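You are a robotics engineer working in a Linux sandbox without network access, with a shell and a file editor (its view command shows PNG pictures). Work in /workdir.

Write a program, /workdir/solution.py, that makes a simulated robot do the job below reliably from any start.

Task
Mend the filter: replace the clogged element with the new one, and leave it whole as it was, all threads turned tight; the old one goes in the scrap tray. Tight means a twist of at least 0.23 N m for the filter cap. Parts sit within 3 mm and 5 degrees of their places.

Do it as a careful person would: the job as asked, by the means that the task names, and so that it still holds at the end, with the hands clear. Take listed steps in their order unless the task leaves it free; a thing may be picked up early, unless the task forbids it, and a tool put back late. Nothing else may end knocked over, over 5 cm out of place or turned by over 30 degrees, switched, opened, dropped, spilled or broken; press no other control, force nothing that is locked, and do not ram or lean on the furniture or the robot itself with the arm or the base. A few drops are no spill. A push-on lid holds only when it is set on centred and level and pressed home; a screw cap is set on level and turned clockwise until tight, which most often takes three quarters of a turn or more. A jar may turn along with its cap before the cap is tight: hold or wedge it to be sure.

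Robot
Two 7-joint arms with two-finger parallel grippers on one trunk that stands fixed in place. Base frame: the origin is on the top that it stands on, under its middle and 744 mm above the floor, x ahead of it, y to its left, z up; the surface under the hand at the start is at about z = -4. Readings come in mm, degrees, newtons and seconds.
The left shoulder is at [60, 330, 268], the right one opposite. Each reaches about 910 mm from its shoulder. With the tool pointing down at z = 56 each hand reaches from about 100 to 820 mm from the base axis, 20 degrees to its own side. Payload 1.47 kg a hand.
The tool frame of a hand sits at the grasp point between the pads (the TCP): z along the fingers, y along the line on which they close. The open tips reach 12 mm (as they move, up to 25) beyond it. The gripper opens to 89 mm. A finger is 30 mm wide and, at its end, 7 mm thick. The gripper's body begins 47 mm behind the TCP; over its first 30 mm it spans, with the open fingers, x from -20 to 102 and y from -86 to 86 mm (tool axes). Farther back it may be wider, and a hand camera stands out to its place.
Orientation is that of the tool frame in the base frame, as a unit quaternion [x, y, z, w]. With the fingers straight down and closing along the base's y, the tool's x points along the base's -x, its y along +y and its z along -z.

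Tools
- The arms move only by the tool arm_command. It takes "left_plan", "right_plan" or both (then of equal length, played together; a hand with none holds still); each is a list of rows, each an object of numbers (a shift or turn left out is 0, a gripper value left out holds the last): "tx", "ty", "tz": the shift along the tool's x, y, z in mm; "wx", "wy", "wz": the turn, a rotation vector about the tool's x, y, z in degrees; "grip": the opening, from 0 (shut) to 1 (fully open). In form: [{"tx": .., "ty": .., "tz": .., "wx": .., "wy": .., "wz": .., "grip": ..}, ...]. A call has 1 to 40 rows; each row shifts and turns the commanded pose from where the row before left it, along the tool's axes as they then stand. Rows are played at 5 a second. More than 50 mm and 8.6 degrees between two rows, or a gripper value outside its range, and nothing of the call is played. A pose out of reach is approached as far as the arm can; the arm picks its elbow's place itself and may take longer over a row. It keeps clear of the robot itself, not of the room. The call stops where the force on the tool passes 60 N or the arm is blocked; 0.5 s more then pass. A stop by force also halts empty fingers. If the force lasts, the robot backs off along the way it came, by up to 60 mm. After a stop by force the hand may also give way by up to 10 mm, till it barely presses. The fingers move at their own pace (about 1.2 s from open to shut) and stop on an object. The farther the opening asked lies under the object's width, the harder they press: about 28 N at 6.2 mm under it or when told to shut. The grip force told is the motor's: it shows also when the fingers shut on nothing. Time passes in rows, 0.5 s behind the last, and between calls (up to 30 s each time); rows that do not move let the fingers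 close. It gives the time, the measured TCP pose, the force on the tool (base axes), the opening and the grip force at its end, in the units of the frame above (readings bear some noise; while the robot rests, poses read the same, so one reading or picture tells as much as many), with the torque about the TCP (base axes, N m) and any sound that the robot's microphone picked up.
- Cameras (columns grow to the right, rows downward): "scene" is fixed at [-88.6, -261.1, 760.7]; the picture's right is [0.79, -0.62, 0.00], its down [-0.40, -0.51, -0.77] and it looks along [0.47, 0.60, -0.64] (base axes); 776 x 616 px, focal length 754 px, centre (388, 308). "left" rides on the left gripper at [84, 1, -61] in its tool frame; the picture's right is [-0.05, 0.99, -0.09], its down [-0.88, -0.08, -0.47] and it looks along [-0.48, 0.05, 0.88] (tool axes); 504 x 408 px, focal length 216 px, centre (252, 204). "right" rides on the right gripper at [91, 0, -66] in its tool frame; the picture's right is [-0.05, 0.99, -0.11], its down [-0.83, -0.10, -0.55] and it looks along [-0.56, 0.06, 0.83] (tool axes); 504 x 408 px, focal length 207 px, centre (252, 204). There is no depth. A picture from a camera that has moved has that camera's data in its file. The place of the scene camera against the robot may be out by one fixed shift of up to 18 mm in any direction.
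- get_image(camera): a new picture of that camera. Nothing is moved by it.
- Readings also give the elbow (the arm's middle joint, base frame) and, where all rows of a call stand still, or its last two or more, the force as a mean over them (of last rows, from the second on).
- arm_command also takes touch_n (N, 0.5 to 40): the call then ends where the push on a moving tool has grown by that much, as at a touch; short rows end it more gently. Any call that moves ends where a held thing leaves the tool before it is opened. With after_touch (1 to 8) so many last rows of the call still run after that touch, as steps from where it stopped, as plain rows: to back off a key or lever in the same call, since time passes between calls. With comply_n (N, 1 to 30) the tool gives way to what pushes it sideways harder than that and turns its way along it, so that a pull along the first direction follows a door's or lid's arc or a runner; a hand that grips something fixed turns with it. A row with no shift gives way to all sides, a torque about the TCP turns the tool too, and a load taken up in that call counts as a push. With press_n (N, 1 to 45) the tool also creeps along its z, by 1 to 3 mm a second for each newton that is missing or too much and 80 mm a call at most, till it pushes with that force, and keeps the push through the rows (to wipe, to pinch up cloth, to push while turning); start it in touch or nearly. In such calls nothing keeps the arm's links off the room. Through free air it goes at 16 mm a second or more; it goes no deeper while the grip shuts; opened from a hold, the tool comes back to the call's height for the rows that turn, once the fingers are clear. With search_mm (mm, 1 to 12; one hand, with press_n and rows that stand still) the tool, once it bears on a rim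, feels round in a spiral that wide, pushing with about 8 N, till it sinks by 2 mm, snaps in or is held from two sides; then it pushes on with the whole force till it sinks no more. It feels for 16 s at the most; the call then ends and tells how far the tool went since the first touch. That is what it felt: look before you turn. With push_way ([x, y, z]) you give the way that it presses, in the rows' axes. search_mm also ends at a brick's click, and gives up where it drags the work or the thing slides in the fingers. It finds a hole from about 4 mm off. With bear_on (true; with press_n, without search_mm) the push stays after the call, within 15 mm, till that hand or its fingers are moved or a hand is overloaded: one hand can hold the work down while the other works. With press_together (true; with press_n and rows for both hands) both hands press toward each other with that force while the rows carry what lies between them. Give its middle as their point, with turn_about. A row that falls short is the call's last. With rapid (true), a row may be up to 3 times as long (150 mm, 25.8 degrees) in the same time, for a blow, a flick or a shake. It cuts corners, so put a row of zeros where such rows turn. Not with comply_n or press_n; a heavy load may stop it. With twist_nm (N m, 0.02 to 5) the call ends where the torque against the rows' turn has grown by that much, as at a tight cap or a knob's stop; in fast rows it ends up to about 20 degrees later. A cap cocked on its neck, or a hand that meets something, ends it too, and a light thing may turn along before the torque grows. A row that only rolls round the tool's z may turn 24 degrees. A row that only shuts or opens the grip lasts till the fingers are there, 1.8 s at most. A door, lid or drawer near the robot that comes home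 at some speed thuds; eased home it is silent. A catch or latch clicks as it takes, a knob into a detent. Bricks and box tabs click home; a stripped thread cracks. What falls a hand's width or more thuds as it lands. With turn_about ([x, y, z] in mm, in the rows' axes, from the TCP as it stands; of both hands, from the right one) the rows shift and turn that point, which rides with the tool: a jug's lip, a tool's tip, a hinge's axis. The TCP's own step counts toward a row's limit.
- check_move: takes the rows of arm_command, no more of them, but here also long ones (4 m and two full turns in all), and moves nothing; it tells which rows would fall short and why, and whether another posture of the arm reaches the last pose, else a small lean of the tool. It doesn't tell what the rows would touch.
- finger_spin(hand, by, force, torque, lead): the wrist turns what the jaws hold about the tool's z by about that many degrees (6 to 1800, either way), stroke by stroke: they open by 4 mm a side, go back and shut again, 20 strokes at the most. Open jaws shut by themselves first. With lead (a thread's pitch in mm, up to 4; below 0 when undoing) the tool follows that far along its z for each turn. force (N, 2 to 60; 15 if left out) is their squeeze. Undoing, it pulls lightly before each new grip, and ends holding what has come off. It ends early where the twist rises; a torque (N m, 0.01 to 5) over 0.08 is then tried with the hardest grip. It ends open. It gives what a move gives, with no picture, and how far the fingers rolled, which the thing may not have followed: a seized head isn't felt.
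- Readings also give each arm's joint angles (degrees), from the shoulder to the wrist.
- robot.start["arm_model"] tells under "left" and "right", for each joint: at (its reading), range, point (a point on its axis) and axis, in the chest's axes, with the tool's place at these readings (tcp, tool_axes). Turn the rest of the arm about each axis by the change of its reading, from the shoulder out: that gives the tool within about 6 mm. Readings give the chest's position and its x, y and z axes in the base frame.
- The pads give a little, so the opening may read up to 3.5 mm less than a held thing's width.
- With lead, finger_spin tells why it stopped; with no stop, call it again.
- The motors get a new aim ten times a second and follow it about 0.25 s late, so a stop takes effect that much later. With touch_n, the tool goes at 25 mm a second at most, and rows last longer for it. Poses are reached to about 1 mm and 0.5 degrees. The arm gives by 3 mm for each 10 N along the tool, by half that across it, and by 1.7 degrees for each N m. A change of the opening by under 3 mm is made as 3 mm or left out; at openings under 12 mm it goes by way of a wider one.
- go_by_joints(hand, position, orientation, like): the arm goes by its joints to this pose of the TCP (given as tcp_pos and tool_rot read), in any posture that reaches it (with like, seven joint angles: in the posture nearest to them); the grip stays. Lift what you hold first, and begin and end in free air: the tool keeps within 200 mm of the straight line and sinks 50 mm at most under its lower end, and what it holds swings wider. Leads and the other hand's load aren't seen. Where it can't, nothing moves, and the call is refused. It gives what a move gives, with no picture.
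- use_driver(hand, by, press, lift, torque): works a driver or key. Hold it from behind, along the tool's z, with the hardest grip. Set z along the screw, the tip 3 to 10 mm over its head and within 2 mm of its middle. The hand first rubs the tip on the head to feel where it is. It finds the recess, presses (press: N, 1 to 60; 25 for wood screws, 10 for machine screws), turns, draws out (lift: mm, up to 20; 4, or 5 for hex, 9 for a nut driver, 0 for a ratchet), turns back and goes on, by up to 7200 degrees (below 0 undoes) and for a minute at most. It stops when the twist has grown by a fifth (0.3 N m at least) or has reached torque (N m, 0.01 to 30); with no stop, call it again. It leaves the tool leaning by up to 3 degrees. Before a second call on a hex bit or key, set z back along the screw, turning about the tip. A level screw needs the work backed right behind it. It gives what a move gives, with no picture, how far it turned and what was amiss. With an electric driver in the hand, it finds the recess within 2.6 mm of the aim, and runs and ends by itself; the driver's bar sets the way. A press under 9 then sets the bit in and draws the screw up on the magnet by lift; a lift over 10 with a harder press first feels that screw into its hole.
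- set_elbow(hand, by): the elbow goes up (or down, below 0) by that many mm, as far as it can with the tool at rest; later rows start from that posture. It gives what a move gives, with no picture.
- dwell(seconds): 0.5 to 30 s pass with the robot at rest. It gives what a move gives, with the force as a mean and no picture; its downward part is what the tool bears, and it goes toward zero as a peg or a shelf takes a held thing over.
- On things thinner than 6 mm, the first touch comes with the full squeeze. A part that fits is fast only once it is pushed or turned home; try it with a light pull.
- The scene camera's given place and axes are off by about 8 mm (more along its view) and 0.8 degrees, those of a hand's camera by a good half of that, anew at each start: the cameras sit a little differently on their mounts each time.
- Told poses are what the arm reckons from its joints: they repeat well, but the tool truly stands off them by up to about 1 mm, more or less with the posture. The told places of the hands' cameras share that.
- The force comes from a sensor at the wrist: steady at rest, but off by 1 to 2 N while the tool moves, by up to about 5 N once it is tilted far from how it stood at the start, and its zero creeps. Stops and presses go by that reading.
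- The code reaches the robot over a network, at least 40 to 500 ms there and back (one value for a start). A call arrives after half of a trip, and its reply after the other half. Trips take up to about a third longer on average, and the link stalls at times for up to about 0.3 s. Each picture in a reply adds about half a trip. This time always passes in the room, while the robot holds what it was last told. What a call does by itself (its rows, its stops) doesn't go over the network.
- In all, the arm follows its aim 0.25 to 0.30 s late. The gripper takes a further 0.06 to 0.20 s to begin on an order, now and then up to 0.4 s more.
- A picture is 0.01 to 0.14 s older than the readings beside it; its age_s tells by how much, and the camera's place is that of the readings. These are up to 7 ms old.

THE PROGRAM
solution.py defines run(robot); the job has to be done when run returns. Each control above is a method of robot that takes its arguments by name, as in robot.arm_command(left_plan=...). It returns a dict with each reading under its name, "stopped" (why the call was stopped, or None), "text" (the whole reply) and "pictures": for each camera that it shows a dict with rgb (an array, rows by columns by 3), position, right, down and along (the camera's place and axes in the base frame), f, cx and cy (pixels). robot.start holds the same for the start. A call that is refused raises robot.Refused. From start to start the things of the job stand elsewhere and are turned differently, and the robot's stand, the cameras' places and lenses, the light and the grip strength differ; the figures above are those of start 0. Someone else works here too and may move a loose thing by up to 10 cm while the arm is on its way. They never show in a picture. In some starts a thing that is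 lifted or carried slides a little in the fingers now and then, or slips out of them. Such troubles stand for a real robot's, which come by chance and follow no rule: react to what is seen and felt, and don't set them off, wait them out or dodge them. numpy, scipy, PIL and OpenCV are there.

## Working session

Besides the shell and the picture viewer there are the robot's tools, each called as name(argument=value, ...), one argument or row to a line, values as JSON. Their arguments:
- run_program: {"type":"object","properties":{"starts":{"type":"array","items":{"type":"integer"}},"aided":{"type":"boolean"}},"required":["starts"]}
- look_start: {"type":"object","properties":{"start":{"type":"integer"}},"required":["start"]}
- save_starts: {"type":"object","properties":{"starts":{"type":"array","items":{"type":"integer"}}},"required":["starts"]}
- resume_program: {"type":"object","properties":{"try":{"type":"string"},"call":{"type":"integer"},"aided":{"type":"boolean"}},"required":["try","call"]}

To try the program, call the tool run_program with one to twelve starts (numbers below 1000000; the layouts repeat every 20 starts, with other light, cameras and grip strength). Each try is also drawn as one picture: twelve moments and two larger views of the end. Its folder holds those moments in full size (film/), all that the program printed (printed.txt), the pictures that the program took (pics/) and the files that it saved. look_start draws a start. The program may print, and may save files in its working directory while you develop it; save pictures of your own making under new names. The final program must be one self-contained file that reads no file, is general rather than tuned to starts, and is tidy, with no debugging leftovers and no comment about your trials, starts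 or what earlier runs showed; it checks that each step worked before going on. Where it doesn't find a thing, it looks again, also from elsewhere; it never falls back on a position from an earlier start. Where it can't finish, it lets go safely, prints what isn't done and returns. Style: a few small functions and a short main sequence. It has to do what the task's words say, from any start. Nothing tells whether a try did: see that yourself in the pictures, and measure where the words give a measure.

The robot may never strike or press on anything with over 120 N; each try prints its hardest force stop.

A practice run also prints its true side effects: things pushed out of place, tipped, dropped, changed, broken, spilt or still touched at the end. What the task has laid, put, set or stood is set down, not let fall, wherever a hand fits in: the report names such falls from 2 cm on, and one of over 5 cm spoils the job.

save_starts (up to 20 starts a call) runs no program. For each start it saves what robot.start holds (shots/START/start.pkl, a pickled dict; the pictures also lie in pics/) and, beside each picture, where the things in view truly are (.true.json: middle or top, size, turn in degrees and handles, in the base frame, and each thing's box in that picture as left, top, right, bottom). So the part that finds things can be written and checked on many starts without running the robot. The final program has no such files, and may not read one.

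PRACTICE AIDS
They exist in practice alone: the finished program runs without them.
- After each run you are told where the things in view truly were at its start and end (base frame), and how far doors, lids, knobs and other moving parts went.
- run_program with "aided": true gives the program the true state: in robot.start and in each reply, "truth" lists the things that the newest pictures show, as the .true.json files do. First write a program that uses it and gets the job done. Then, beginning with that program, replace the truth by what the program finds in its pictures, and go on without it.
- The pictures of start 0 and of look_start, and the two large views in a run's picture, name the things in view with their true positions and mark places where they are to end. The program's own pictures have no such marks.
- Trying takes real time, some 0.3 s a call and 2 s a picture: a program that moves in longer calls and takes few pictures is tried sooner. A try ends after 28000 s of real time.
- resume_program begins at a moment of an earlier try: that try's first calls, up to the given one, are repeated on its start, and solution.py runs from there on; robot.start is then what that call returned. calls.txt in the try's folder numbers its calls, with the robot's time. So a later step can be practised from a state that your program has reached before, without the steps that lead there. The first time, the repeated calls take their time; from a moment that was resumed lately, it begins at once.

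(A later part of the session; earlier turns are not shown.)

```bash
cd /workdir && ls && wc -l src/* dev/* && cat src/10_head.py src/20_parts.py src/40_see.py
```

```text
bak
dev
pics
runs
shots
solution.py
src
start0
   107 src/10_head.py
    93 src/20_parts.py
   227 src/40_see.py
   137 src/45_bench.py
    88 src/50_arm.py
    91 src/60_move.py
    98 src/70_find.py
   180 src/80_handle.py
   162 src/90_run.py
   206 dev/a1.py
     2 dev/cal.pkl
     2 dev/cal2.pkl
     3 dev/cal3.pkl
    21 dev/col.py
    16 dev/e1.py
    33 dev/e2.py
    27 dev/e3.py
    22 dev/e4.py
    25 dev/e5.py
    18 dev/e6.py
    39 dev/e7.py
     4 dev/ed.py
     2 dev/ev.sh
    60 dev/hook.py
    33 dev/inj.py
     1 dev/jt.sh
     2 dev/lg.sh
    63 dev/lib0.py
     1 dev/mk.sh
    11 dev/mont.py
    32 dev/off.py
    11 dev/pk.py
     2 dev/scen.py
    57 dev/smoke.py
    22 dev/st.py
    22 dev/t1.py
    45 dev/t2.py
    32 dev/t3.py
    17 dev/t4.py
    16 dev/t5.py
    34 dev/t6.py
    10 dev/t7.py
    25 dev/t8.py
    17 dev/t9.py
  2116 total
"""Replace the element of a diesel fuel filter with the right arm and its hand camera.

Units are mm, degrees, N and N m in the base frame. A hand pose is (x, y, z, yaw, lean): yaw is the
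heading of the camera's side of the hand, lean its tilt from the vertical about the closing line.
"""
from contextlib import suppress
from copy import copy
from dataclasses import dataclass
from itertools import product

import cv2
import numpy as np
from scipy.spatial.transform import Rotation

UP = np.array([0.0, 0.0, 1.0])
OPEN = 89.0                                 # widest opening of the gripper
YAWS = np.arange(-135.0, 136.0, 15.0)       # what the wrist allows, counted from the arm's own heading
LEANS = (0.0, -15.0, 15.0, -25.0, 30.0, 45.0, 65.0)
RANDOM = np.random.default_rng(0)


class Mishap(Exception):
    """Something didn't go as planned."""


# ---------------------------------------------------------------- geometry

def wrap(angle, period=360.0):
    return (angle + period / 2) % period - period / 2


def length(v):
    return np.linalg.norm(v, axis=-1)


def apart(a, b):
    """Distance as seen from above."""
    return length((a - b)[..., :2])


def unit(v):
    return v / (length(v)[..., None] + 1e-9)


def dot(a, b):
    return np.sum(a * b, axis=-1, keepdims=True)


def angle_between(a, b):
    return np.degrees(np.arccos(np.clip(dot(a, b)[..., 0], -1, 1)))


def heading(v):
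    return np.degrees(np.arctan2(v[..., 1], v[..., 0]))


def compass(angle):
    """Level unit vectors with the given headings."""
    a = np.radians(angle)
    return np.stack([np.cos(a), np.sin(a), np.zeros_like(a)], axis=-1)


def attitude(yaw, lean=0.0):
    return Rotation.from_euler("ZXY", np.stack(np.broadcast_arrays(yaw, 180.0, lean), axis=-1), degrees=True)


def aim(point, yaw, lean, offset):
    """The hand pose that brings the offset, given in tool axes, onto the point."""
    return np.r_[point - attitude(yaw, lean).apply(offset), yaw, lean]


def raised(pose, by):
    return pose + np.array([0, 0, by, 0, 0])


def stages(poses, step, turn):
    """The straight way through the poses, cut into steps of at most so many mm and degrees."""
    counts = [max(1, length(d[:3]) / step, length(d[3:]) / turn) for d in np.diff(poses, axis=0)]
    return np.vstack([np.linspace(a, b, int(np.ceil(n)) + 1)[1:] for a, b, n in zip(poses, poses[1:], counts)])


def tip_reach(opening):
    """How far the finger tips stand beyond the TCP; they swing on links of 55 mm."""
    return np.sqrt(55.0 ** 2 - (opening / 2 - 9.0) ** 2) - 30.0


def box_corners(spans):
    """Per span (half width in x, from y, to y, from z, to z) the corners of that box and of its mirror image."""
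    return np.array([list(product((-half, half), (sign * y0, sign * y1), (z0, z1)))
                     for half, y0, y1, z0, z1 in spans for sign in (-1, 1)])


def gripper_boxes(opening):
    """Boxes round the fingers, their links and the gripper's body, in tool axes."""
    side, tip = opening / 2, tip_reach(opening)
    return box_corners([(16, side - 1, side + 8, tip - 20, tip + 1), (17, side - 1, side + 17, tip - 55, tip - 15),
                        (20, side - 3, side + 30, tip - 70, tip - 48), (22, 0, side + 42, -90, tip - 62),
                        (38, 0, 62, -110, -52)])


def hand_points(opening):
    """Points on the gripper, the camera and the wrist, in tool axes."""
    camera = list(product((70, 104), (-48, 0, 48), (-47,)))
    wrist = box_corners([(45, 0, 45, -170, -250)])
    return np.vstack([*gripper_boxes(opening), camera, *wrist])


# ---------------------------------------------------------------- the filter's parts

@dataclass(frozen=True)
class Shape:
    """A round part at the filter's nominal size; heights count from its foot."""
    radius: float
    body: float             # height without the boss or hex head
    height: float
    seat: float = 0.0       # height of its foot over the table when it is set on the filter
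    pinch: float = 0.0      # height at which the fingers take it
    width: float = 0.0      # and its width there
    colour: str = ""
    rims: tuple = ()        # (radius, height) of the corners of its profile
    rings: tuple = ()       # (radius, height) of further edges on its foot, side or top


HOUSING = Shape(36.0, 72.0, 72.0)
ELEMENT = Shape(26.5, 72.0, 76.8, 42.0, 56.0, 54.0, "dark", ((26.8, 0.0), (26.8, 71.4)), ((6.7, 77.0), (10.0, 0.0)))
STRAINER = Shape(24.0, 12.0, 16.8, 114.0, 6.0, 47.5, "cream", ((24.0, 10.2), (24.0, 11.8)),
                 ((23.5, 1.6), (6.6, 17.0), (10.0, 0.0)))
RETAINER = Shape(18.0, 13.0, 13.0, 126.0, 6.5, 36.0, "red", ((17.8, 0.4), (17.7, 11.9)), ((11.3, 0.0),))
CAP = Shape(40.0, 86.3, 98.4, 71.0, 93.0, 37.5, "dark", ((38.8, -0.3), (39.0, 78.3), (32.0, 86.3)))
FITTINGS = (76.0, 55.0)     # how far out and how high the housing's hose fittings reach
PITCH = 3.0                 # of the cap's thread
THREAD = 9.0                # how far the cap sinks along it
TIGHT = 0.48                # the twist with which it is closed; it needs 0.23


@dataclass(eq=False)
class Part:
    """A part and where it is believed to be: the middle of its body, and its axis from foot to top."""
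    name: str
    shape: Shape
    middle: np.ndarray = None
    axis: np.ndarray = None
    scale: float = 1.0
    fell: bool = False      # it slipped out of the fingers and hasn't been taken up since

    @property
    def radius(self):
        return self.shape.radius * self.scale

    @property
    def half(self):
        return self.shape.body * self.scale / 2

    @property
    def width(self):
        return self.shape.width * self.scale

    @property
    def tilt(self):
        return angle_between(self.axis, UP)

    @property
    def drop(self):
        """How far its lowest point lies under its middle."""
        return self.half * abs(self.axis[2]) + self.radius * length(self.axis[:2])

    def pitch(self, yaw):
        """Its tilt toward a heading."""
        return np.degrees(np.arctan2(self.axis @ compass(yaw), self.axis[2]))

    def point(self, height):
        """The point of its axis at a nominal height."""
        return self.middle + self.axis * (height * self.scale - self.half)

    def surface(self, margin=0.0):
        """Points on its side."""
        u = unit(np.cross(self.axis, [0.8, 0.0, 0.6]))
        ring = compass(np.arange(0.0, 360.0, 20.0)) @ [u, np.cross(self.axis, u), self.axis]
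        heights = np.linspace(0, self.shape.body, 4)[:, None, None]
        return (self.point(heights) + ring * (self.radius + margin)).reshape(-1, 3)

    def at(self, middle, axis=UP, scale=None):
        return Part(self.name, self.shape, middle, axis, scale or self.scale)

    def move_to(self, other):
        self.middle, self.axis, self.scale = other.middle, other.axis, other.scale


@dataclass
class Hold:
    """How a part sits in the fingers."""
    part: Part
    middle: np.ndarray      # in tool axes
    upright: float          # the hand's lean at which the part stands upright
    exact: bool = False     # known well enough to fit the part

    def placed(self, tcp, rot):
        return self.part.at(tcp + rot.apply(self.middle), (rot * attitude(0, self.upright).inv()).apply(UP))


# ---------------------------------------------------------------- seeing

@dataclass
class Camera:
    """The hand camera's told place and axes on the tool, their error (shift, turn) and the table's colour to it."""
    place: np.ndarray
    axes: np.ndarray
    error: np.ndarray
    table: np.ndarray = None


class View:
    """A picture of the hand camera, with colours relative to the table's."""

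    def __init__(self, picture, camera, opening):
        self.camera = camera
        if camera.table is None:
            camera.table = np.median(picture["rgb"][40:240, 100:400], axis=(0, 1)).astype(np.float32)
        self.focal, self.centre = picture["f"], np.array([picture["cx"], picture["cy"]]) - 0.5
        self.told_eye = np.array(picture["position"], float)
        self.told_axes = np.array([picture["right"], picture["down"], picture["along"]], float)
        self.rot = Rotation.from_matrix(self.told_axes.T @ camera.axes)
        self.tcp = self.told_eye - self.rot.apply(camera.place)
        self.rgb = (cv2.GaussianBlur(picture["rgb"].astype(np.float32), (0, 0), 0.7) + 4) / (camera.table + 4)
        self.clear = np.ones(self.rgb.shape[:2], np.float32)
        self.cover(self.tcp + self.rot.apply(box) for box in gripper_boxes(opening))
        r, g, b = cv2.split(self.rgb)
        amber = np.clip(np.log(np.minimum(r, g) / b) - 0.15, 0, 0.5)
        cool = np.maximum(np.maximum(g, b) - r - 0.04, 0)
        self.colours = {"dark": -np.log(np.maximum(b + 2.5 * cool, 0.4)) / 0.35,
                        "red": np.log(r / np.maximum(g, 2 * g - b)) / 0.35,
                        "cream": np.log(np.maximum(np.minimum(g, r), 3 * amber)) / 0.12}

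    @property
    def eye(self):
        return self.told_eye + self.rot.apply(self.camera.error[:3])

    def project(self, points):
        axes = Rotation.from_rotvec(self.camera.error[3:], degrees=True).as_matrix() @ self.told_axes
        local = (points - self.eye) @ axes.T
        return self.centre + self.focal * local[..., :2] / np.maximum(local[..., 2:], 1.0)

    def cover(self, bodies):
        """Mark what these bodies, each given by points, hide."""
        self.clear = self.clear.copy()
        for points in bodies:
            ahead = points[(points - self.eye) @ self.told_axes[2] > 10]
            if len(ahead):
                cv2.fillConvexPoly(self.clear, cv2.convexHull(self.project(ahead).round().astype(np.int32)), 0)
        return self


def sample(image, pixels):
    """The image's values at fractional pixels; zero outside it."""
    flat = pixels.reshape(-1, 2).astype(np.float32)
    padded = np.resize(flat, (len(flat) // 1000 + 1, 1000, 2))
    values = cv2.remap(image, padded, None, cv2.INTER_LINEAR)
    return values.reshape(-1, *image.shape[2:])[:len(flat)].reshape(pixels.shape[:-1] + image.shape[2:])


def edges(part, eye):
    """Points on a part's edges, the edge's direction there, and its kind: 1 outline, 0 inner, -1 unseen."""
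    sight = (eye - part.point(0)) / part.scale
    level = sight @ part.axis
    out = sight - level * part.axis
    u = unit(out)
    v = np.cross(part.axis, u)
    angle = np.radians(np.arange(-177.0, 180.0, 6.0))
    radial = np.outer(np.cos(angle), u) + np.outer(np.sin(angle), v)
    rims, rings = part.shape.rims, part.shape.rings
    profile = ((0, rims[0][1]), *rims, (0, rims[-1][1]))
    facing = [(h1 - h0) * (radial @ out - r0) > (r1 - r0) * (level - h0) for (r0, h0), (r1, h1) in zip(profile, profile[1:])]
    kinds = [np.where(below != above, 1, -1) for below, above in zip(facing, facing[1:])]
    kinds += [np.where(facing[0 if height <= 0 else 1 if height < rims[-1][1] else -1], 0, -1) for _, height in rings]
    points = [part.point(height) + radial * radius * part.scale for radius, height in rims + rings]
    ways = [np.cross(part.axis, radial)] * len(points)
    heights = np.arange(6.0, part.shape.body - 12, 4.0)[:, None]
    limb = np.arccos(min(1.0, part.shape.radius / (length(out) + 1e-6)))
    for side in (-limb, limb):
        points.append(part.point(heights) + part.radius * (np.cos(side) * u + np.sin(side) * v))
        ways.append(np.tile(part.axis, (len(heights), 1)))
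        kinds.append(np.full(len(heights), 1 if limb > 0.3 else -1))
    return np.vstack(points), np.vstack(ways), np.hstack(kinds)


def across(view, points, ways):
    """Pixels of edge points, and the directions across the edge in the picture."""
    pixels = view.project(points)
    along = unit(view.project(points + 0.1 * ways) - pixels)
    return pixels, along[..., ::-1] * [1, -1]


def edge_offsets(view, part, reach):
    """Per edge point: the normal, how far along it the picture shows an edge, how plainly, and a weight."""
    points, ways, kinds = edges(part, view.eye)
    pixels, normals = across(view, points, ways)
    normals *= np.where(dot(normals, pixels - view.project(part.middle)) < 0, -1, 1)
    steps = np.arange(-reach - 1, reach + 1.01, 0.5)
    lines = pixels[:, None] + steps[:, None] * normals[:, None]
    rgb, colour = sample(view.rgb, lines), sample(view.colours[part.shape.colour], lines)
    slope = length(rgb[:, 2:] - rgb[:, :-2])
    if part.shape.colour != "cream":
        slope[(kinds[:, None] == 1) & (colour[:, 2:] > colour[:, :-2])] = 0
    before, here, after = slope[:, :-2], slope[:, 1:-1], slope[:, 2:]
    peaks = np.where((here >= before) & (here > after), here, 0)
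    best = np.arange(len(pixels)), np.argmax(peaks * np.exp(-(steps[2:-2] / reach) ** 2), axis=1)
    offsets = steps[2:-2][best[1]] + 0.25 * np.clip((after - before)[best] / ((2 * here - before - after)[best] + 1e-6), -1, 1)
    seen = (kinds >= 0) & (sample(view.clear, pixels) > 0.99)
    return normals, offsets, np.clip(peaks[best] / 0.08 - 0.25, 0, 1), seen * np.where(kinds == 1, 1.0, 0.5)


def all_offsets(views, part, reach):
    return [np.concatenate(column) for column in zip(*(edge_offsets(view, part, reach) for view in views))]


def fit(views, model, spread, reaches=(5, 4, 3, 2, 2, 2)):
    """The parameters, near zero within their spread, for which the model's edges lie on the pictures' edges."""
    spread = np.array(spread, float)
    x = np.zeros(len(spread))

    def pixels(x):
        part = model(x * spread)
        return np.vstack([view.project(edges(part, view.eye)[0]) for view in views])

    for reach in reaches:
        moved = [pixels(x + step) for step in 1e-3 * np.eye(len(x))]
        now = pixels(x)
        normals, offsets, plainness, weights = all_offsets(views, model(x * spread), reach)
        slopes = np.hstack([dot(other - now, normals) for other in moved]) / 1e-3
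        step = np.zeros(len(x))
        for _ in range(5):
            w = weights * plainness / (1 + ((offsets - slopes @ step) / (0.25 * reach)) ** 2)
            step = np.linalg.solve(slopes.T * w @ slopes + np.eye(len(x)), slopes.T @ (w * offsets) - x)
        x += step
    return model(x * spread)


def refine(views, part, loose=True):
    """The part's pose fitted to the pictures; only a loose part may rise and tilt."""
    spread = [8, 8, 8, 0.2, 0.2, 0.2] if loose else [8, 8, 0, 0, 0, 0]
    return fit(views, lambda x: part.at(part.middle + x[:3], unit(part.axis + x[3:])), spread)


def support(views, part):
    """The weight of the part's edges that the pictures confirm, and of all that they should show."""
    _, offsets, plainness, weights = all_offsets(views, part, 3)
    return np.sum(weights * plainness * np.exp(-(offsets / 1.3) ** 2)), weights.sum()


def agreement(views, part):
    confirmed, expected = support(views, part)
    return confirmed / max(expected, 30)


def best_fit(views, guesses):
    """Of the poses fitted from these guesses, the one that the pictures speak for most."""
    return max((refine(views, guess) for guess in guesses), key=lambda part: np.dot(support(views, part), [1, -0.35]))


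def outline_contrast(view, part, middles, axes):
    """For many poses at once, at points round the outline: how much more of the part's colour is inside."""
    ray = unit(middles - view.eye)
    u = unit(np.cross(ray, view.told_axes[0]))
    angle = np.radians(np.arange(15.0, 360.0, 30.0))[:, None]
    outward = np.cos(angle) * u[:, None] + np.sin(angle) * np.cross(ray, u)[:, None]
    upward = dot(outward, axes[:, None])
    rim = np.sign(upward) * part.half * axes[:, None] + part.radius * unit(outward - upward * axes[:, None])
    rim = np.concatenate([rim, 0.51 * (rim + np.roll(rim, 1, axis=1))], axis=1)
    outward = np.concatenate([outward, unit(outward + np.roll(outward, 1, axis=1))], axis=1)
    margin = outward * (0.12 * part.radius + length(middles - view.eye)[:, None, None] / view.focal)
    colour = view.colours[part.shape.colour]
    inner, core, outer = (view.project(middles[:, None] + r) for r in (rim - margin, 0.6 * rim, rim + margin))
    contrast = np.minimum(sample(colour, inner), sample(colour, core)) - np.maximum(sample(colour, outer), -0.3)
    return np.clip(contrast, -0.3, 1), (sample(view.clear, inner) > 0.99) & (sample(view.clear, outer) > 0.99)


def likeness(views, part, middles, axes):
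    """From 0 to 1: how well the pictures show the part in each of these poses."""
    contrast, seen = np.concatenate([outline_contrast(view, part, middles, axes) for view in views], axis=2)
    return np.sum(contrast * seen, axis=1) / np.maximum(seen.sum(axis=1), 18 * min(len(views), 2))


def best_match(views, part, middles, axes, loose=True):
    """The likeliest of these poses, improved by random trials; a loose part may also rise and tilt."""
    votes = sum(sample(view.clear * np.clip(cv2.dilate(view.colours[part.shape.colour], disc(7)) - 0.5, -0.5, 1),
                       view.project(middles)) for view in views)
    seen = sum(sample(view.clear, view.project(middles)) for view in views)
    coloured = np.argsort(-votes / (seen + 0.2))[:8000]
    middles, axes = middles[coloured], np.broadcast_to(axes, middles.shape)[coloured]
    for spread in (0.3, 0.2, 0.12, 0.07, 0.04, 0):
        best = np.argsort(-likeness(views, part, middles, axes))[:30]
        middles, axes = np.tile(middles[best], (30, 1)), np.tile(axes[best], (30, 1))
        noise = RANDOM.normal(0, spread, (2, len(middles) - len(best), 3))
        middles[len(best):] += noise[0] * part.radius * [0.6, 0.6, 0.6 * loose]
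        axes[len(best):] = unit(axes[len(best):] + noise[1] * loose)
    return part.at(middles[0], axes[0])


def amberness(views, part):
    """How much redder than blue an element's paper is: about 0.3 when it is new, and 0.05 when clogged."""
    def facing_side(view):
        sight = view.eye - part.middle
        return part.point(np.arange(40.0, 64.0)[:, None]) + part.radius * unit(sight - part.axis * (sight @ part.axis))
    return max(np.mean(sample(view.rgb, view.project(facing_side(view))) @ [1, 0, -1]) for view in views)


def disc(size):
    return cv2.getStructuringElement(cv2.MORPH_ELLIPSE, (size, size))


def bare_table(view):
    """Mask of the large plain areas that have the table's colour."""
    logs = np.log(cv2.GaussianBlur(view.rgb, (0, 0), 1.2))
    grey = logs.mean(axis=2)
    tint = length(logs - grey[..., None])
    plain = (abs(grey + 0.05 - np.median(grey[:240])) < 0.3) & (tint < 0.1) & (cv2.morphologyEx(grey, cv2.MORPH_GRADIENT, disc(5)) < 0.12)
    plain = cv2.morphologyEx((plain * view.clear).astype(np.uint8), cv2.MORPH_CLOSE, disc(3))
    _, labels, stats, _ = cv2.connectedComponentsWithStats(cv2.erode(plain, disc(15)))
    large = (stats[labels, cv2.CC_STAT_AREA] > 3000) & (labels > 0)
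    return cv2.dilate(large.astype(np.float32), disc(19))


def green(view):
    r, g, b = cv2.split(view.rgb)
    return view.clear * ((g > 1.17 * r) & (g > 1.08 * b))
```

```bash
cd /workdir && cat src/45_bench.py src/50_arm.py src/60_move.py
```

```text
# ---------------------------------------------------------------- the bench

CELL = 5.0
CELLS = np.dstack(np.meshgrid(np.arange(-100.0, 1000.0, CELL), np.arange(-650.0, 650.0, CELL), [0.0]))
TRAY = np.array([163.0, 128.0, 24.0])       # its nominal size
TRAY_FLOOR = 4.0
TALL = 300.0                                # the height assumed for things that aren't known
LOOSE = 120.0                               # more than the height of any loose part
ROBOT_FEET = (length(CELLS) < 60) | (length(CELLS - [60, 330, 0]) < 85) | (length(CELLS - [60, -330, 0]) < 85)


def cell_of(points):
    """Columns and rows of the map."""
    return np.clip((points - CELLS[0, 0])[..., :2] / CELL, 0, np.subtract(CELLS.shape[1::-1], 1)).round().astype(np.int32)


def distance_to(mask):
    return CELL * cv2.distanceTransform((~mask).astype(np.uint8), cv2.DIST_L2, 5).clip(0, 1000)


def tray_depth(points, middle, turn):
    """How far inside the tray's rim these points lie."""
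    local = (points - middle) @ compass([turn, turn + 90]).T
    return np.min(TRAY[:2] / 2 - abs(local), axis=-1)


class Bench:
    """What is known of the table and the things on it."""

    def __init__(self):
        self.top = 0.0                      # the table's height
        self.bare = np.zeros(CELLS.shape[:2], bool)
        self.bulky = ~self.bare             # large things, and what wasn't seen
        self.tray = np.zeros(3), 0.0        # the middle of its floor, and its heading
        self.closed = None                  # the height of the cap's head at the start
        self.shaken = False                 # a mishap may have undone the step before
        self.snags = []                     # hand poses that met something unforeseen
        self.housing, self.cap = Part("housing", HOUSING), Part("cap", CAP)
        self.retainer, self.strainer = Part("retainer", RETAINER), Part("strainer", STRAINER)
        self.old, self.new = Part("clogged element", ELEMENT), Part("new element", ELEMENT)

    def others(self, part=None):
        """The parts that aren't in the hand, without the given one."""
        parts = self.housing, self.cap, self.retainer, self.strainer, self.old, self.new
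        return [other for other in parts if other.middle is not None and other is not part]

    def seated(self, part):
        return part.at(self.housing.point(part.shape.seat + part.shape.body / 2), UP, self.housing.scale)

    def set_filter(self, cap):
        """Take the closed filter's place and size from its cap."""
        self.cap.move_to(cap)
        self.new.scale = cap.scale
        self.housing.move_to(cap.at(np.r_[cap.middle[:2], self.top + cap.scale * HOUSING.body / 2]))
        for part in (self.old, self.strainer, self.retainer):
            part.move_to(self.seated(part))

    def chart(self, views):
        """Map the table, the tray and what else stands about."""
        self.update_bare(views)
        if not self.find_tray(views):
            raise Mishap("the scrap tray isn't in sight")
        low = self.bare | (tray_depth(CELLS, *self.tray) > -15)
        self.bulky = ROBOT_FEET | (~low & (distance_to(distance_to(low) > 95) < 135))

    def update_bare(self, views):
        """Renew the map of free table as far as these pictures show it."""
        cells, shown, bare = CELLS + UP * self.top, False, False
        for view in views:
            pixels, near = view.project(cells), apart(cells, view.eye) < 1.7 * view.eye[2]
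            beside_parts = copy(view).cover(part.surface(4) for part in self.others()).clear
            shown |= near & (sample(beside_parts, pixels) > 0.99)
            bare |= near & (sample(bare_table(view), pixels) > 0.5)
        self.bare = ~ROBOT_FEET & (bare | self.bare & ~shown)

    def find_tray(self, views):
        votes = sum(sample(2 * green(view) - view.clear, view.project(CELLS + UP * (self.top + TRAY[2] / 2)))
                    for view in views)
        patch, turns = CELLS[:45, :45], np.arange(0.0, 180.0, 4.0)
        floors = [(tray_depth(patch, patch[22, 22], turn) > 0).astype(np.float32) for turn in turns]
        votes = cv2.GaussianBlur(np.clip(votes, -0.5, 1), (0, 0), 1.5)
        scores = np.array([cv2.filter2D(votes, -1, floor / floor.sum()) for floor in floors])
        turn, row, column = np.unravel_index(scores.argmax(), scores.shape)
        if scores.max() > 0.2:
            self.tray = CELLS[row, column] + UP * (self.top + TRAY_FLOOR), turns[turn]
        return scores.max() > 0.2

    def heights(self, without=None):
        """Map of the heights over the table; a part is left out together with those that it is stacked on."""
        heights = np.where(self.bulky, TALL, TRAY[2] * (abs(tray_depth(CELLS, *self.tray) - 2) < 5))
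        for part in self.others():
            if part is self.housing:
                heights = np.maximum(heights, FITTINGS[1] * (apart(CELLS, part.middle) < FITTINGS[0] * part.scale))
            if without is None or apart(part.middle, without.middle) > 8:
                points = np.vstack([part.surface(), part.point(part.shape.height)])
                outline = cv2.fillConvexPoly(np.zeros_like(heights), cv2.convexHull(cell_of(points)), 1.0)
                heights = np.maximum(heights, outline * (points[:, 2].max() - self.top))
        return heights

    def clearance(self, without=None):
        """A function that tells how far points of the tool are, at each hand pose, from things as high as they."""
        heights = self.heights(without)
        room = np.array([distance_to(heights > level) for level in np.arange(1, TALL + 10, 10)])

        def measure(poses, points):
            points = poses[:, None, :3] + np.einsum("nij,kj->nki", attitude(*poses.T[3:]).as_matrix(), points)
            level = np.clip((points[..., 2] - self.top - 8) // 10, 0, len(room) - 1).astype(int)
            column, row = np.moveaxis(cell_of(points), -1, 0)
            return room[level, row, column]
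        return measure

    def free_places(self, margin):
        """Points of the table with this much free table round them."""
        free = distance_to(~self.bare | (self.heights() > 0) | (tray_depth(CELLS, *self.tray) > 0)) > margin
        return CELLS[::4, ::4][free[::4, ::4]] + UP * self.top

    def screened(self, views, part):
        """The views without what stands before the part."""
        def before(points, view):
            level = (points - part.middle) * [1, 1, 0]
            return points[(points[:, 2] > part.middle[2] - part.drop + 4) & (length(level) > part.radius + 4)
                          & (level @ (view.eye - part.middle) > 0)]
        return [copy(view).cover(before(other.surface(2), view) for other in self.others(part)) for view in views]

    def search(self, views, part):
        """Where the part is likeliest: standing or lying on the table, or somewhere on the filter."""
        spots = CELLS[~self.bulky] + UP * self.top
        for other in self.others(part):
            if other.shape.colour == part.shape.colour and other.radius >= part.radius:
                spots = spots[apart(spots, other.middle) > other.radius + 10]
        column = spots[apart(spots, self.housing.middle) < 50]
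        groups = [(spots, axis) for axis in (UP, *compass([0, 45, 90, 135]))]
        groups.append((np.vstack([column + UP * z for z in np.arange(5, 150, 6)]), UP))
        poses = np.vstack([np.c_[feet + UP * part.at(None, axis).drop, np.tile(axis, (len(feet), 1))] for feet, axis in groups])
        return best_match(views, part, poses[:, :3], poses[:, 3:])


# ---------------------------------------------------------------- the arm

class Arm:
    """The right arm, its camera and its latest readings."""

    def __init__(self, robot):
        self.robot, self.hold = robot, None
        self.shoulder = np.add(robot.start["chest position"], robot.start["arm_model"]["right"]["point"][0])
        self.read(robot.start)
        picture, to_tool = robot.start["pictures"]["right"], self.rot.inv()
        self.camera = Camera(to_tool.apply(picture["position"] - self.pos),
                             to_tool.apply([picture["right"], picture["down"], picture["along"]]), np.zeros(6))

    def azimuth(self, point):
        return heading(np.asarray(point)[..., :3] - self.shoulder)

    def read(self, reply):
        self.pos = np.array(reply["right_tcp_pos"], float)
        self.rot = Rotation.from_quat(reply["right_tool_rot"])
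        self.opening, self.twist = reply["right_gripper_width"], reply["right_wrist_torque"][2]
        joints = reply["right_joint angles"]
        self.awkward = abs(joints[2]) > 40 or abs(joints[4]) > 120 or joints[5] < 5
        wound = self.azimuth(self.pos) - joints[4] - joints[6]
        self.yaw = wound + wrap(heading(self.rot.apply([0, 1, 0])) + 90 - wound)
        self.lean = np.degrees(np.arcsin(self.rot.apply([1, 0, 0])[2]))
        self.pose = np.r_[self.pos, self.yaw, self.lean]

    def rows(self, poses, step=40.0, turn=8.0):
        """Rows that lead from here through the poses."""
        rows, pos, rot = [], self.pos, self.rot
        for pose in stages([self.pose, *poses], step, turn):
            to_tool, rot = rot.inv(), attitude(*pose[3:])
            row = np.r_[to_tool.apply(pose[:3] - pos), (to_tool * rot).as_rotvec(degrees=True)]
            rows.append(dict(zip(("tx", "ty", "tz", "wx", "wy", "wz"), row.tolist())))
            pos = pose[:3]
        return rows

    def play(self, rows, **guard):
        """Play rows; true if they ended at the touch or twist that was asked for."""
        for first in range(0, len(rows), 40):
            reply = self.robot.arm_command(right_plan=rows[first:first + 40], **guard)
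            self.read(reply)
            if reply["stopped"]:
                if "asked" not in reply["stopped"] and "search_mm" not in guard:
                    raise Mishap(reply["stopped"])
                return True
        return False

    def go(self, *poses, step=40.0, turn=8.0, **guard):
        touched = self.play(self.rows(poses, step, turn) + [{}], **guard)
        if not touched and length(self.pose - poses[-1]) > 8:
            raise Mishap("the arm fell short")
        return touched

    def unwind(self, pose):
        """Go by the joints to a pose with the hand upright, and with the elbow over the line from the shoulder."""
        like = [self.azimuth(pose), -15, 0, 110, 0, 85, self.azimuth(pose) - pose[3]]
        self.read(self.robot.go_by_joints(hand="right", position=pose[:3].tolist(), like=[float(a) for a in like],
                                          orientation=attitude(pose[3]).as_quat().tolist()))

    def reaches(self, poses):
        return "every row is in reach" in self.robot.check_move(right_plan=self.rows(poses, 120.0, 30.0))["text"]

    def rise(self, by, step=10.0, **guard):
        return self.go(raised(self.pose, by), step=step, **guard)

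    def roll(self, by, step=20.0, lead=0.0, **guard):
        count = max(1, int(np.ceil(abs(by) / step)))
        return self.play([{"wz": float(by / count), "tz": float(lead * by / 360 / count)}] * count, **guard)

    def grip(self, opening):
        self.play([{"grip": float(min(opening / OPEN, 1))}])

    def grips(self, part):
        """Shut the fingers; true if they stop at the part's width."""
        self.grip(0)
        return abs(self.opening - part.width) < 5

    def take(self, part):
        """Note that the part is in the fingers now."""
        middle = self.rot.inv().apply(part.middle - self.pos) * [1, 0, 1]
        self.hold = Hold(part, middle, wrap(self.lean + part.pitch(self.yaw)), exact=part.tilt < 1)
        part.middle = None

    def look(self):
        return View(self.robot.get_image(camera="right")["pictures"]["right"], self.camera, self.opening)


# ---------------------------------------------------------------- finding a way

UPPER_ARM, FOREARM, WRIST, HAND = 298.0, 351.0, 76.0, 247.0
CRANK = np.radians(12.7)                    # of the forearm
HOME = np.array([310.0, -20.0, 350.0])


def strain(arm, poses):
    """Per hand pose: a cost for stretching or cramping the arm, for winding the wrist and for leaning the hand."""
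    rot = attitude(*poses.T[3:])
    tool = rot.apply(UP)
    flange = poses[:, :3] - HAND * tool - arm.shoulder
    hinge = level = compass(heading(flange) + 90)
    for _ in range(2):
        wrist = flange + WRIST * unit(np.cross(hinge, tool))
        span = length(wrist)
        bend = np.arccos(np.clip((span ** 2 + FOREARM ** 2 - UPPER_ARM ** 2) / (2 * FOREARM * span), -1, 1))
        dip = (bend + CRANK - np.arcsin(wrist[:, 2] / span))[:, None]
        forearm = compass(heading(wrist)) * np.cos(dip) - UP * np.sin(dip)
        hinge = unit(np.cross(forearm, tool))
    roll, spin = angle_between(hinge, level), angle_between(hinge, rot.apply([0, -1, 0]))
    stretch = length(wrist + UP * np.maximum(220 - poses[:, 2:3], 0))
    return (np.maximum(stretch - 590, 0) / 10 + (200 / span) ** 2 + (20 / (angle_between(forearm, tool) + 5)) ** 2
            + (roll / 130) ** 4 + (spin / 150) ** 4 + spin / 500 + abs(poses[:, 4]) / 25)


def effort(arm, bench, poses, opening=OPEN, without=None):
    """Per hand pose: the arm's strain and the nearness of other things."""
    poses = np.array(poses)
    nearness = np.clip(1 - bench.clearance(without)(poses, hand_points(opening)) / 30, 0, 1)
    snags = sum(20 * np.exp(-(length(poses - snag) / 35) ** 2) for snag in bench.snags)
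    return strain(arm, poses) + 2 * np.sum(nearness ** 3, axis=1) + snags


def route(arm, bench, goal, clearance=None):
    """Poses that lead up, and at the lowest clear height to the goal or to above it."""
    points, clearance = hand_points(arm.opening), clearance or bench.clearance()
    if arm.hold:
        points = np.vstack([points, arm.hold.placed(0, Rotation.identity()).surface()])
    lowest = bench.top + LOOSE - min(attitude(0, lean).apply(points)[:, 2].min() for lean in (arm.lean, goal[4]))
    for z in np.arange(lowest, 450, 10):
        way = [raised(pose, max(z - pose[2], 0)) for pose in (arm.pose, goal)]
        if clearance(raised(stages(way, 15, 8), -6), points).min() > 15:
            break
    return way


def plans(arm, bench, poses, costs, gap):
    """Ways to a few cheap poses that differ from each other; low ways come first."""
    poses, penalty, clearance, found = np.array(poses), 0.0, bench.clearance(), {}
    for _ in poses[:16]:
        best = np.argmin(np.add(costs, penalty))
        found[best] = [*route(arm, bench, raised(poses[best], gap), clearance), poses[best]]
        penalty += 60 / (1 + length((poses - poses[best]) * [1, 1, 1, 3, 3]))
    return [found[i] for i in sorted(found, key=lambda i: costs[i] + found[i][1][2] / 80)]


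def recentre(arm, bench, yaw=0.0):
    """Bring the arm into an easy posture, high over the table."""
    home = np.r_[HOME, arm.azimuth(HOME) + yaw, 0]
    arm.play(arm.rows(route(arm, bench, home), step=25))
    arm.unwind(home)


def approach(arm, bench, poses, costs, gap=25.0):
    """Go to above the cheapest pose in reach, and return that pose."""
    for awkward in (arm.awkward and not arm.hold, True):
        if awkward:
            recentre(arm, bench)
        for up, over, pose in plans(arm, bench, poses, costs, gap):
            if arm.reaches([up, over, pose]):
                if up[2] > arm.pos[2]:
                    arm.go(up, step=8 if arm.hold else 30)
                arm.go(over, step=25 if arm.hold else 40)
                return pose
    raise Mishap("there is no pose in reach")


def feel(arm, bench, point):
    """The height of the surface near a point, by a touch with shut fingers."""
    poses = [aim(point + 20 * UP, arm.azimuth(point) + yaw, 0, UP * tip_reach(0)) for yaw in YAWS]
    pose = approach(arm, bench, poses, effort(arm, bench, poses), gap=0)
    arm.grip(0)
    if arm.go(pose, step=5, touch_n=5) or not arm.rise(-55, step=1.5, touch_n=4):
        raise Mishap("a surface isn't where it seemed to be")
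    height = arm.pos[2] - tip_reach(0)
    arm.rise(30)
    arm.grip(OPEN)
    return height
```

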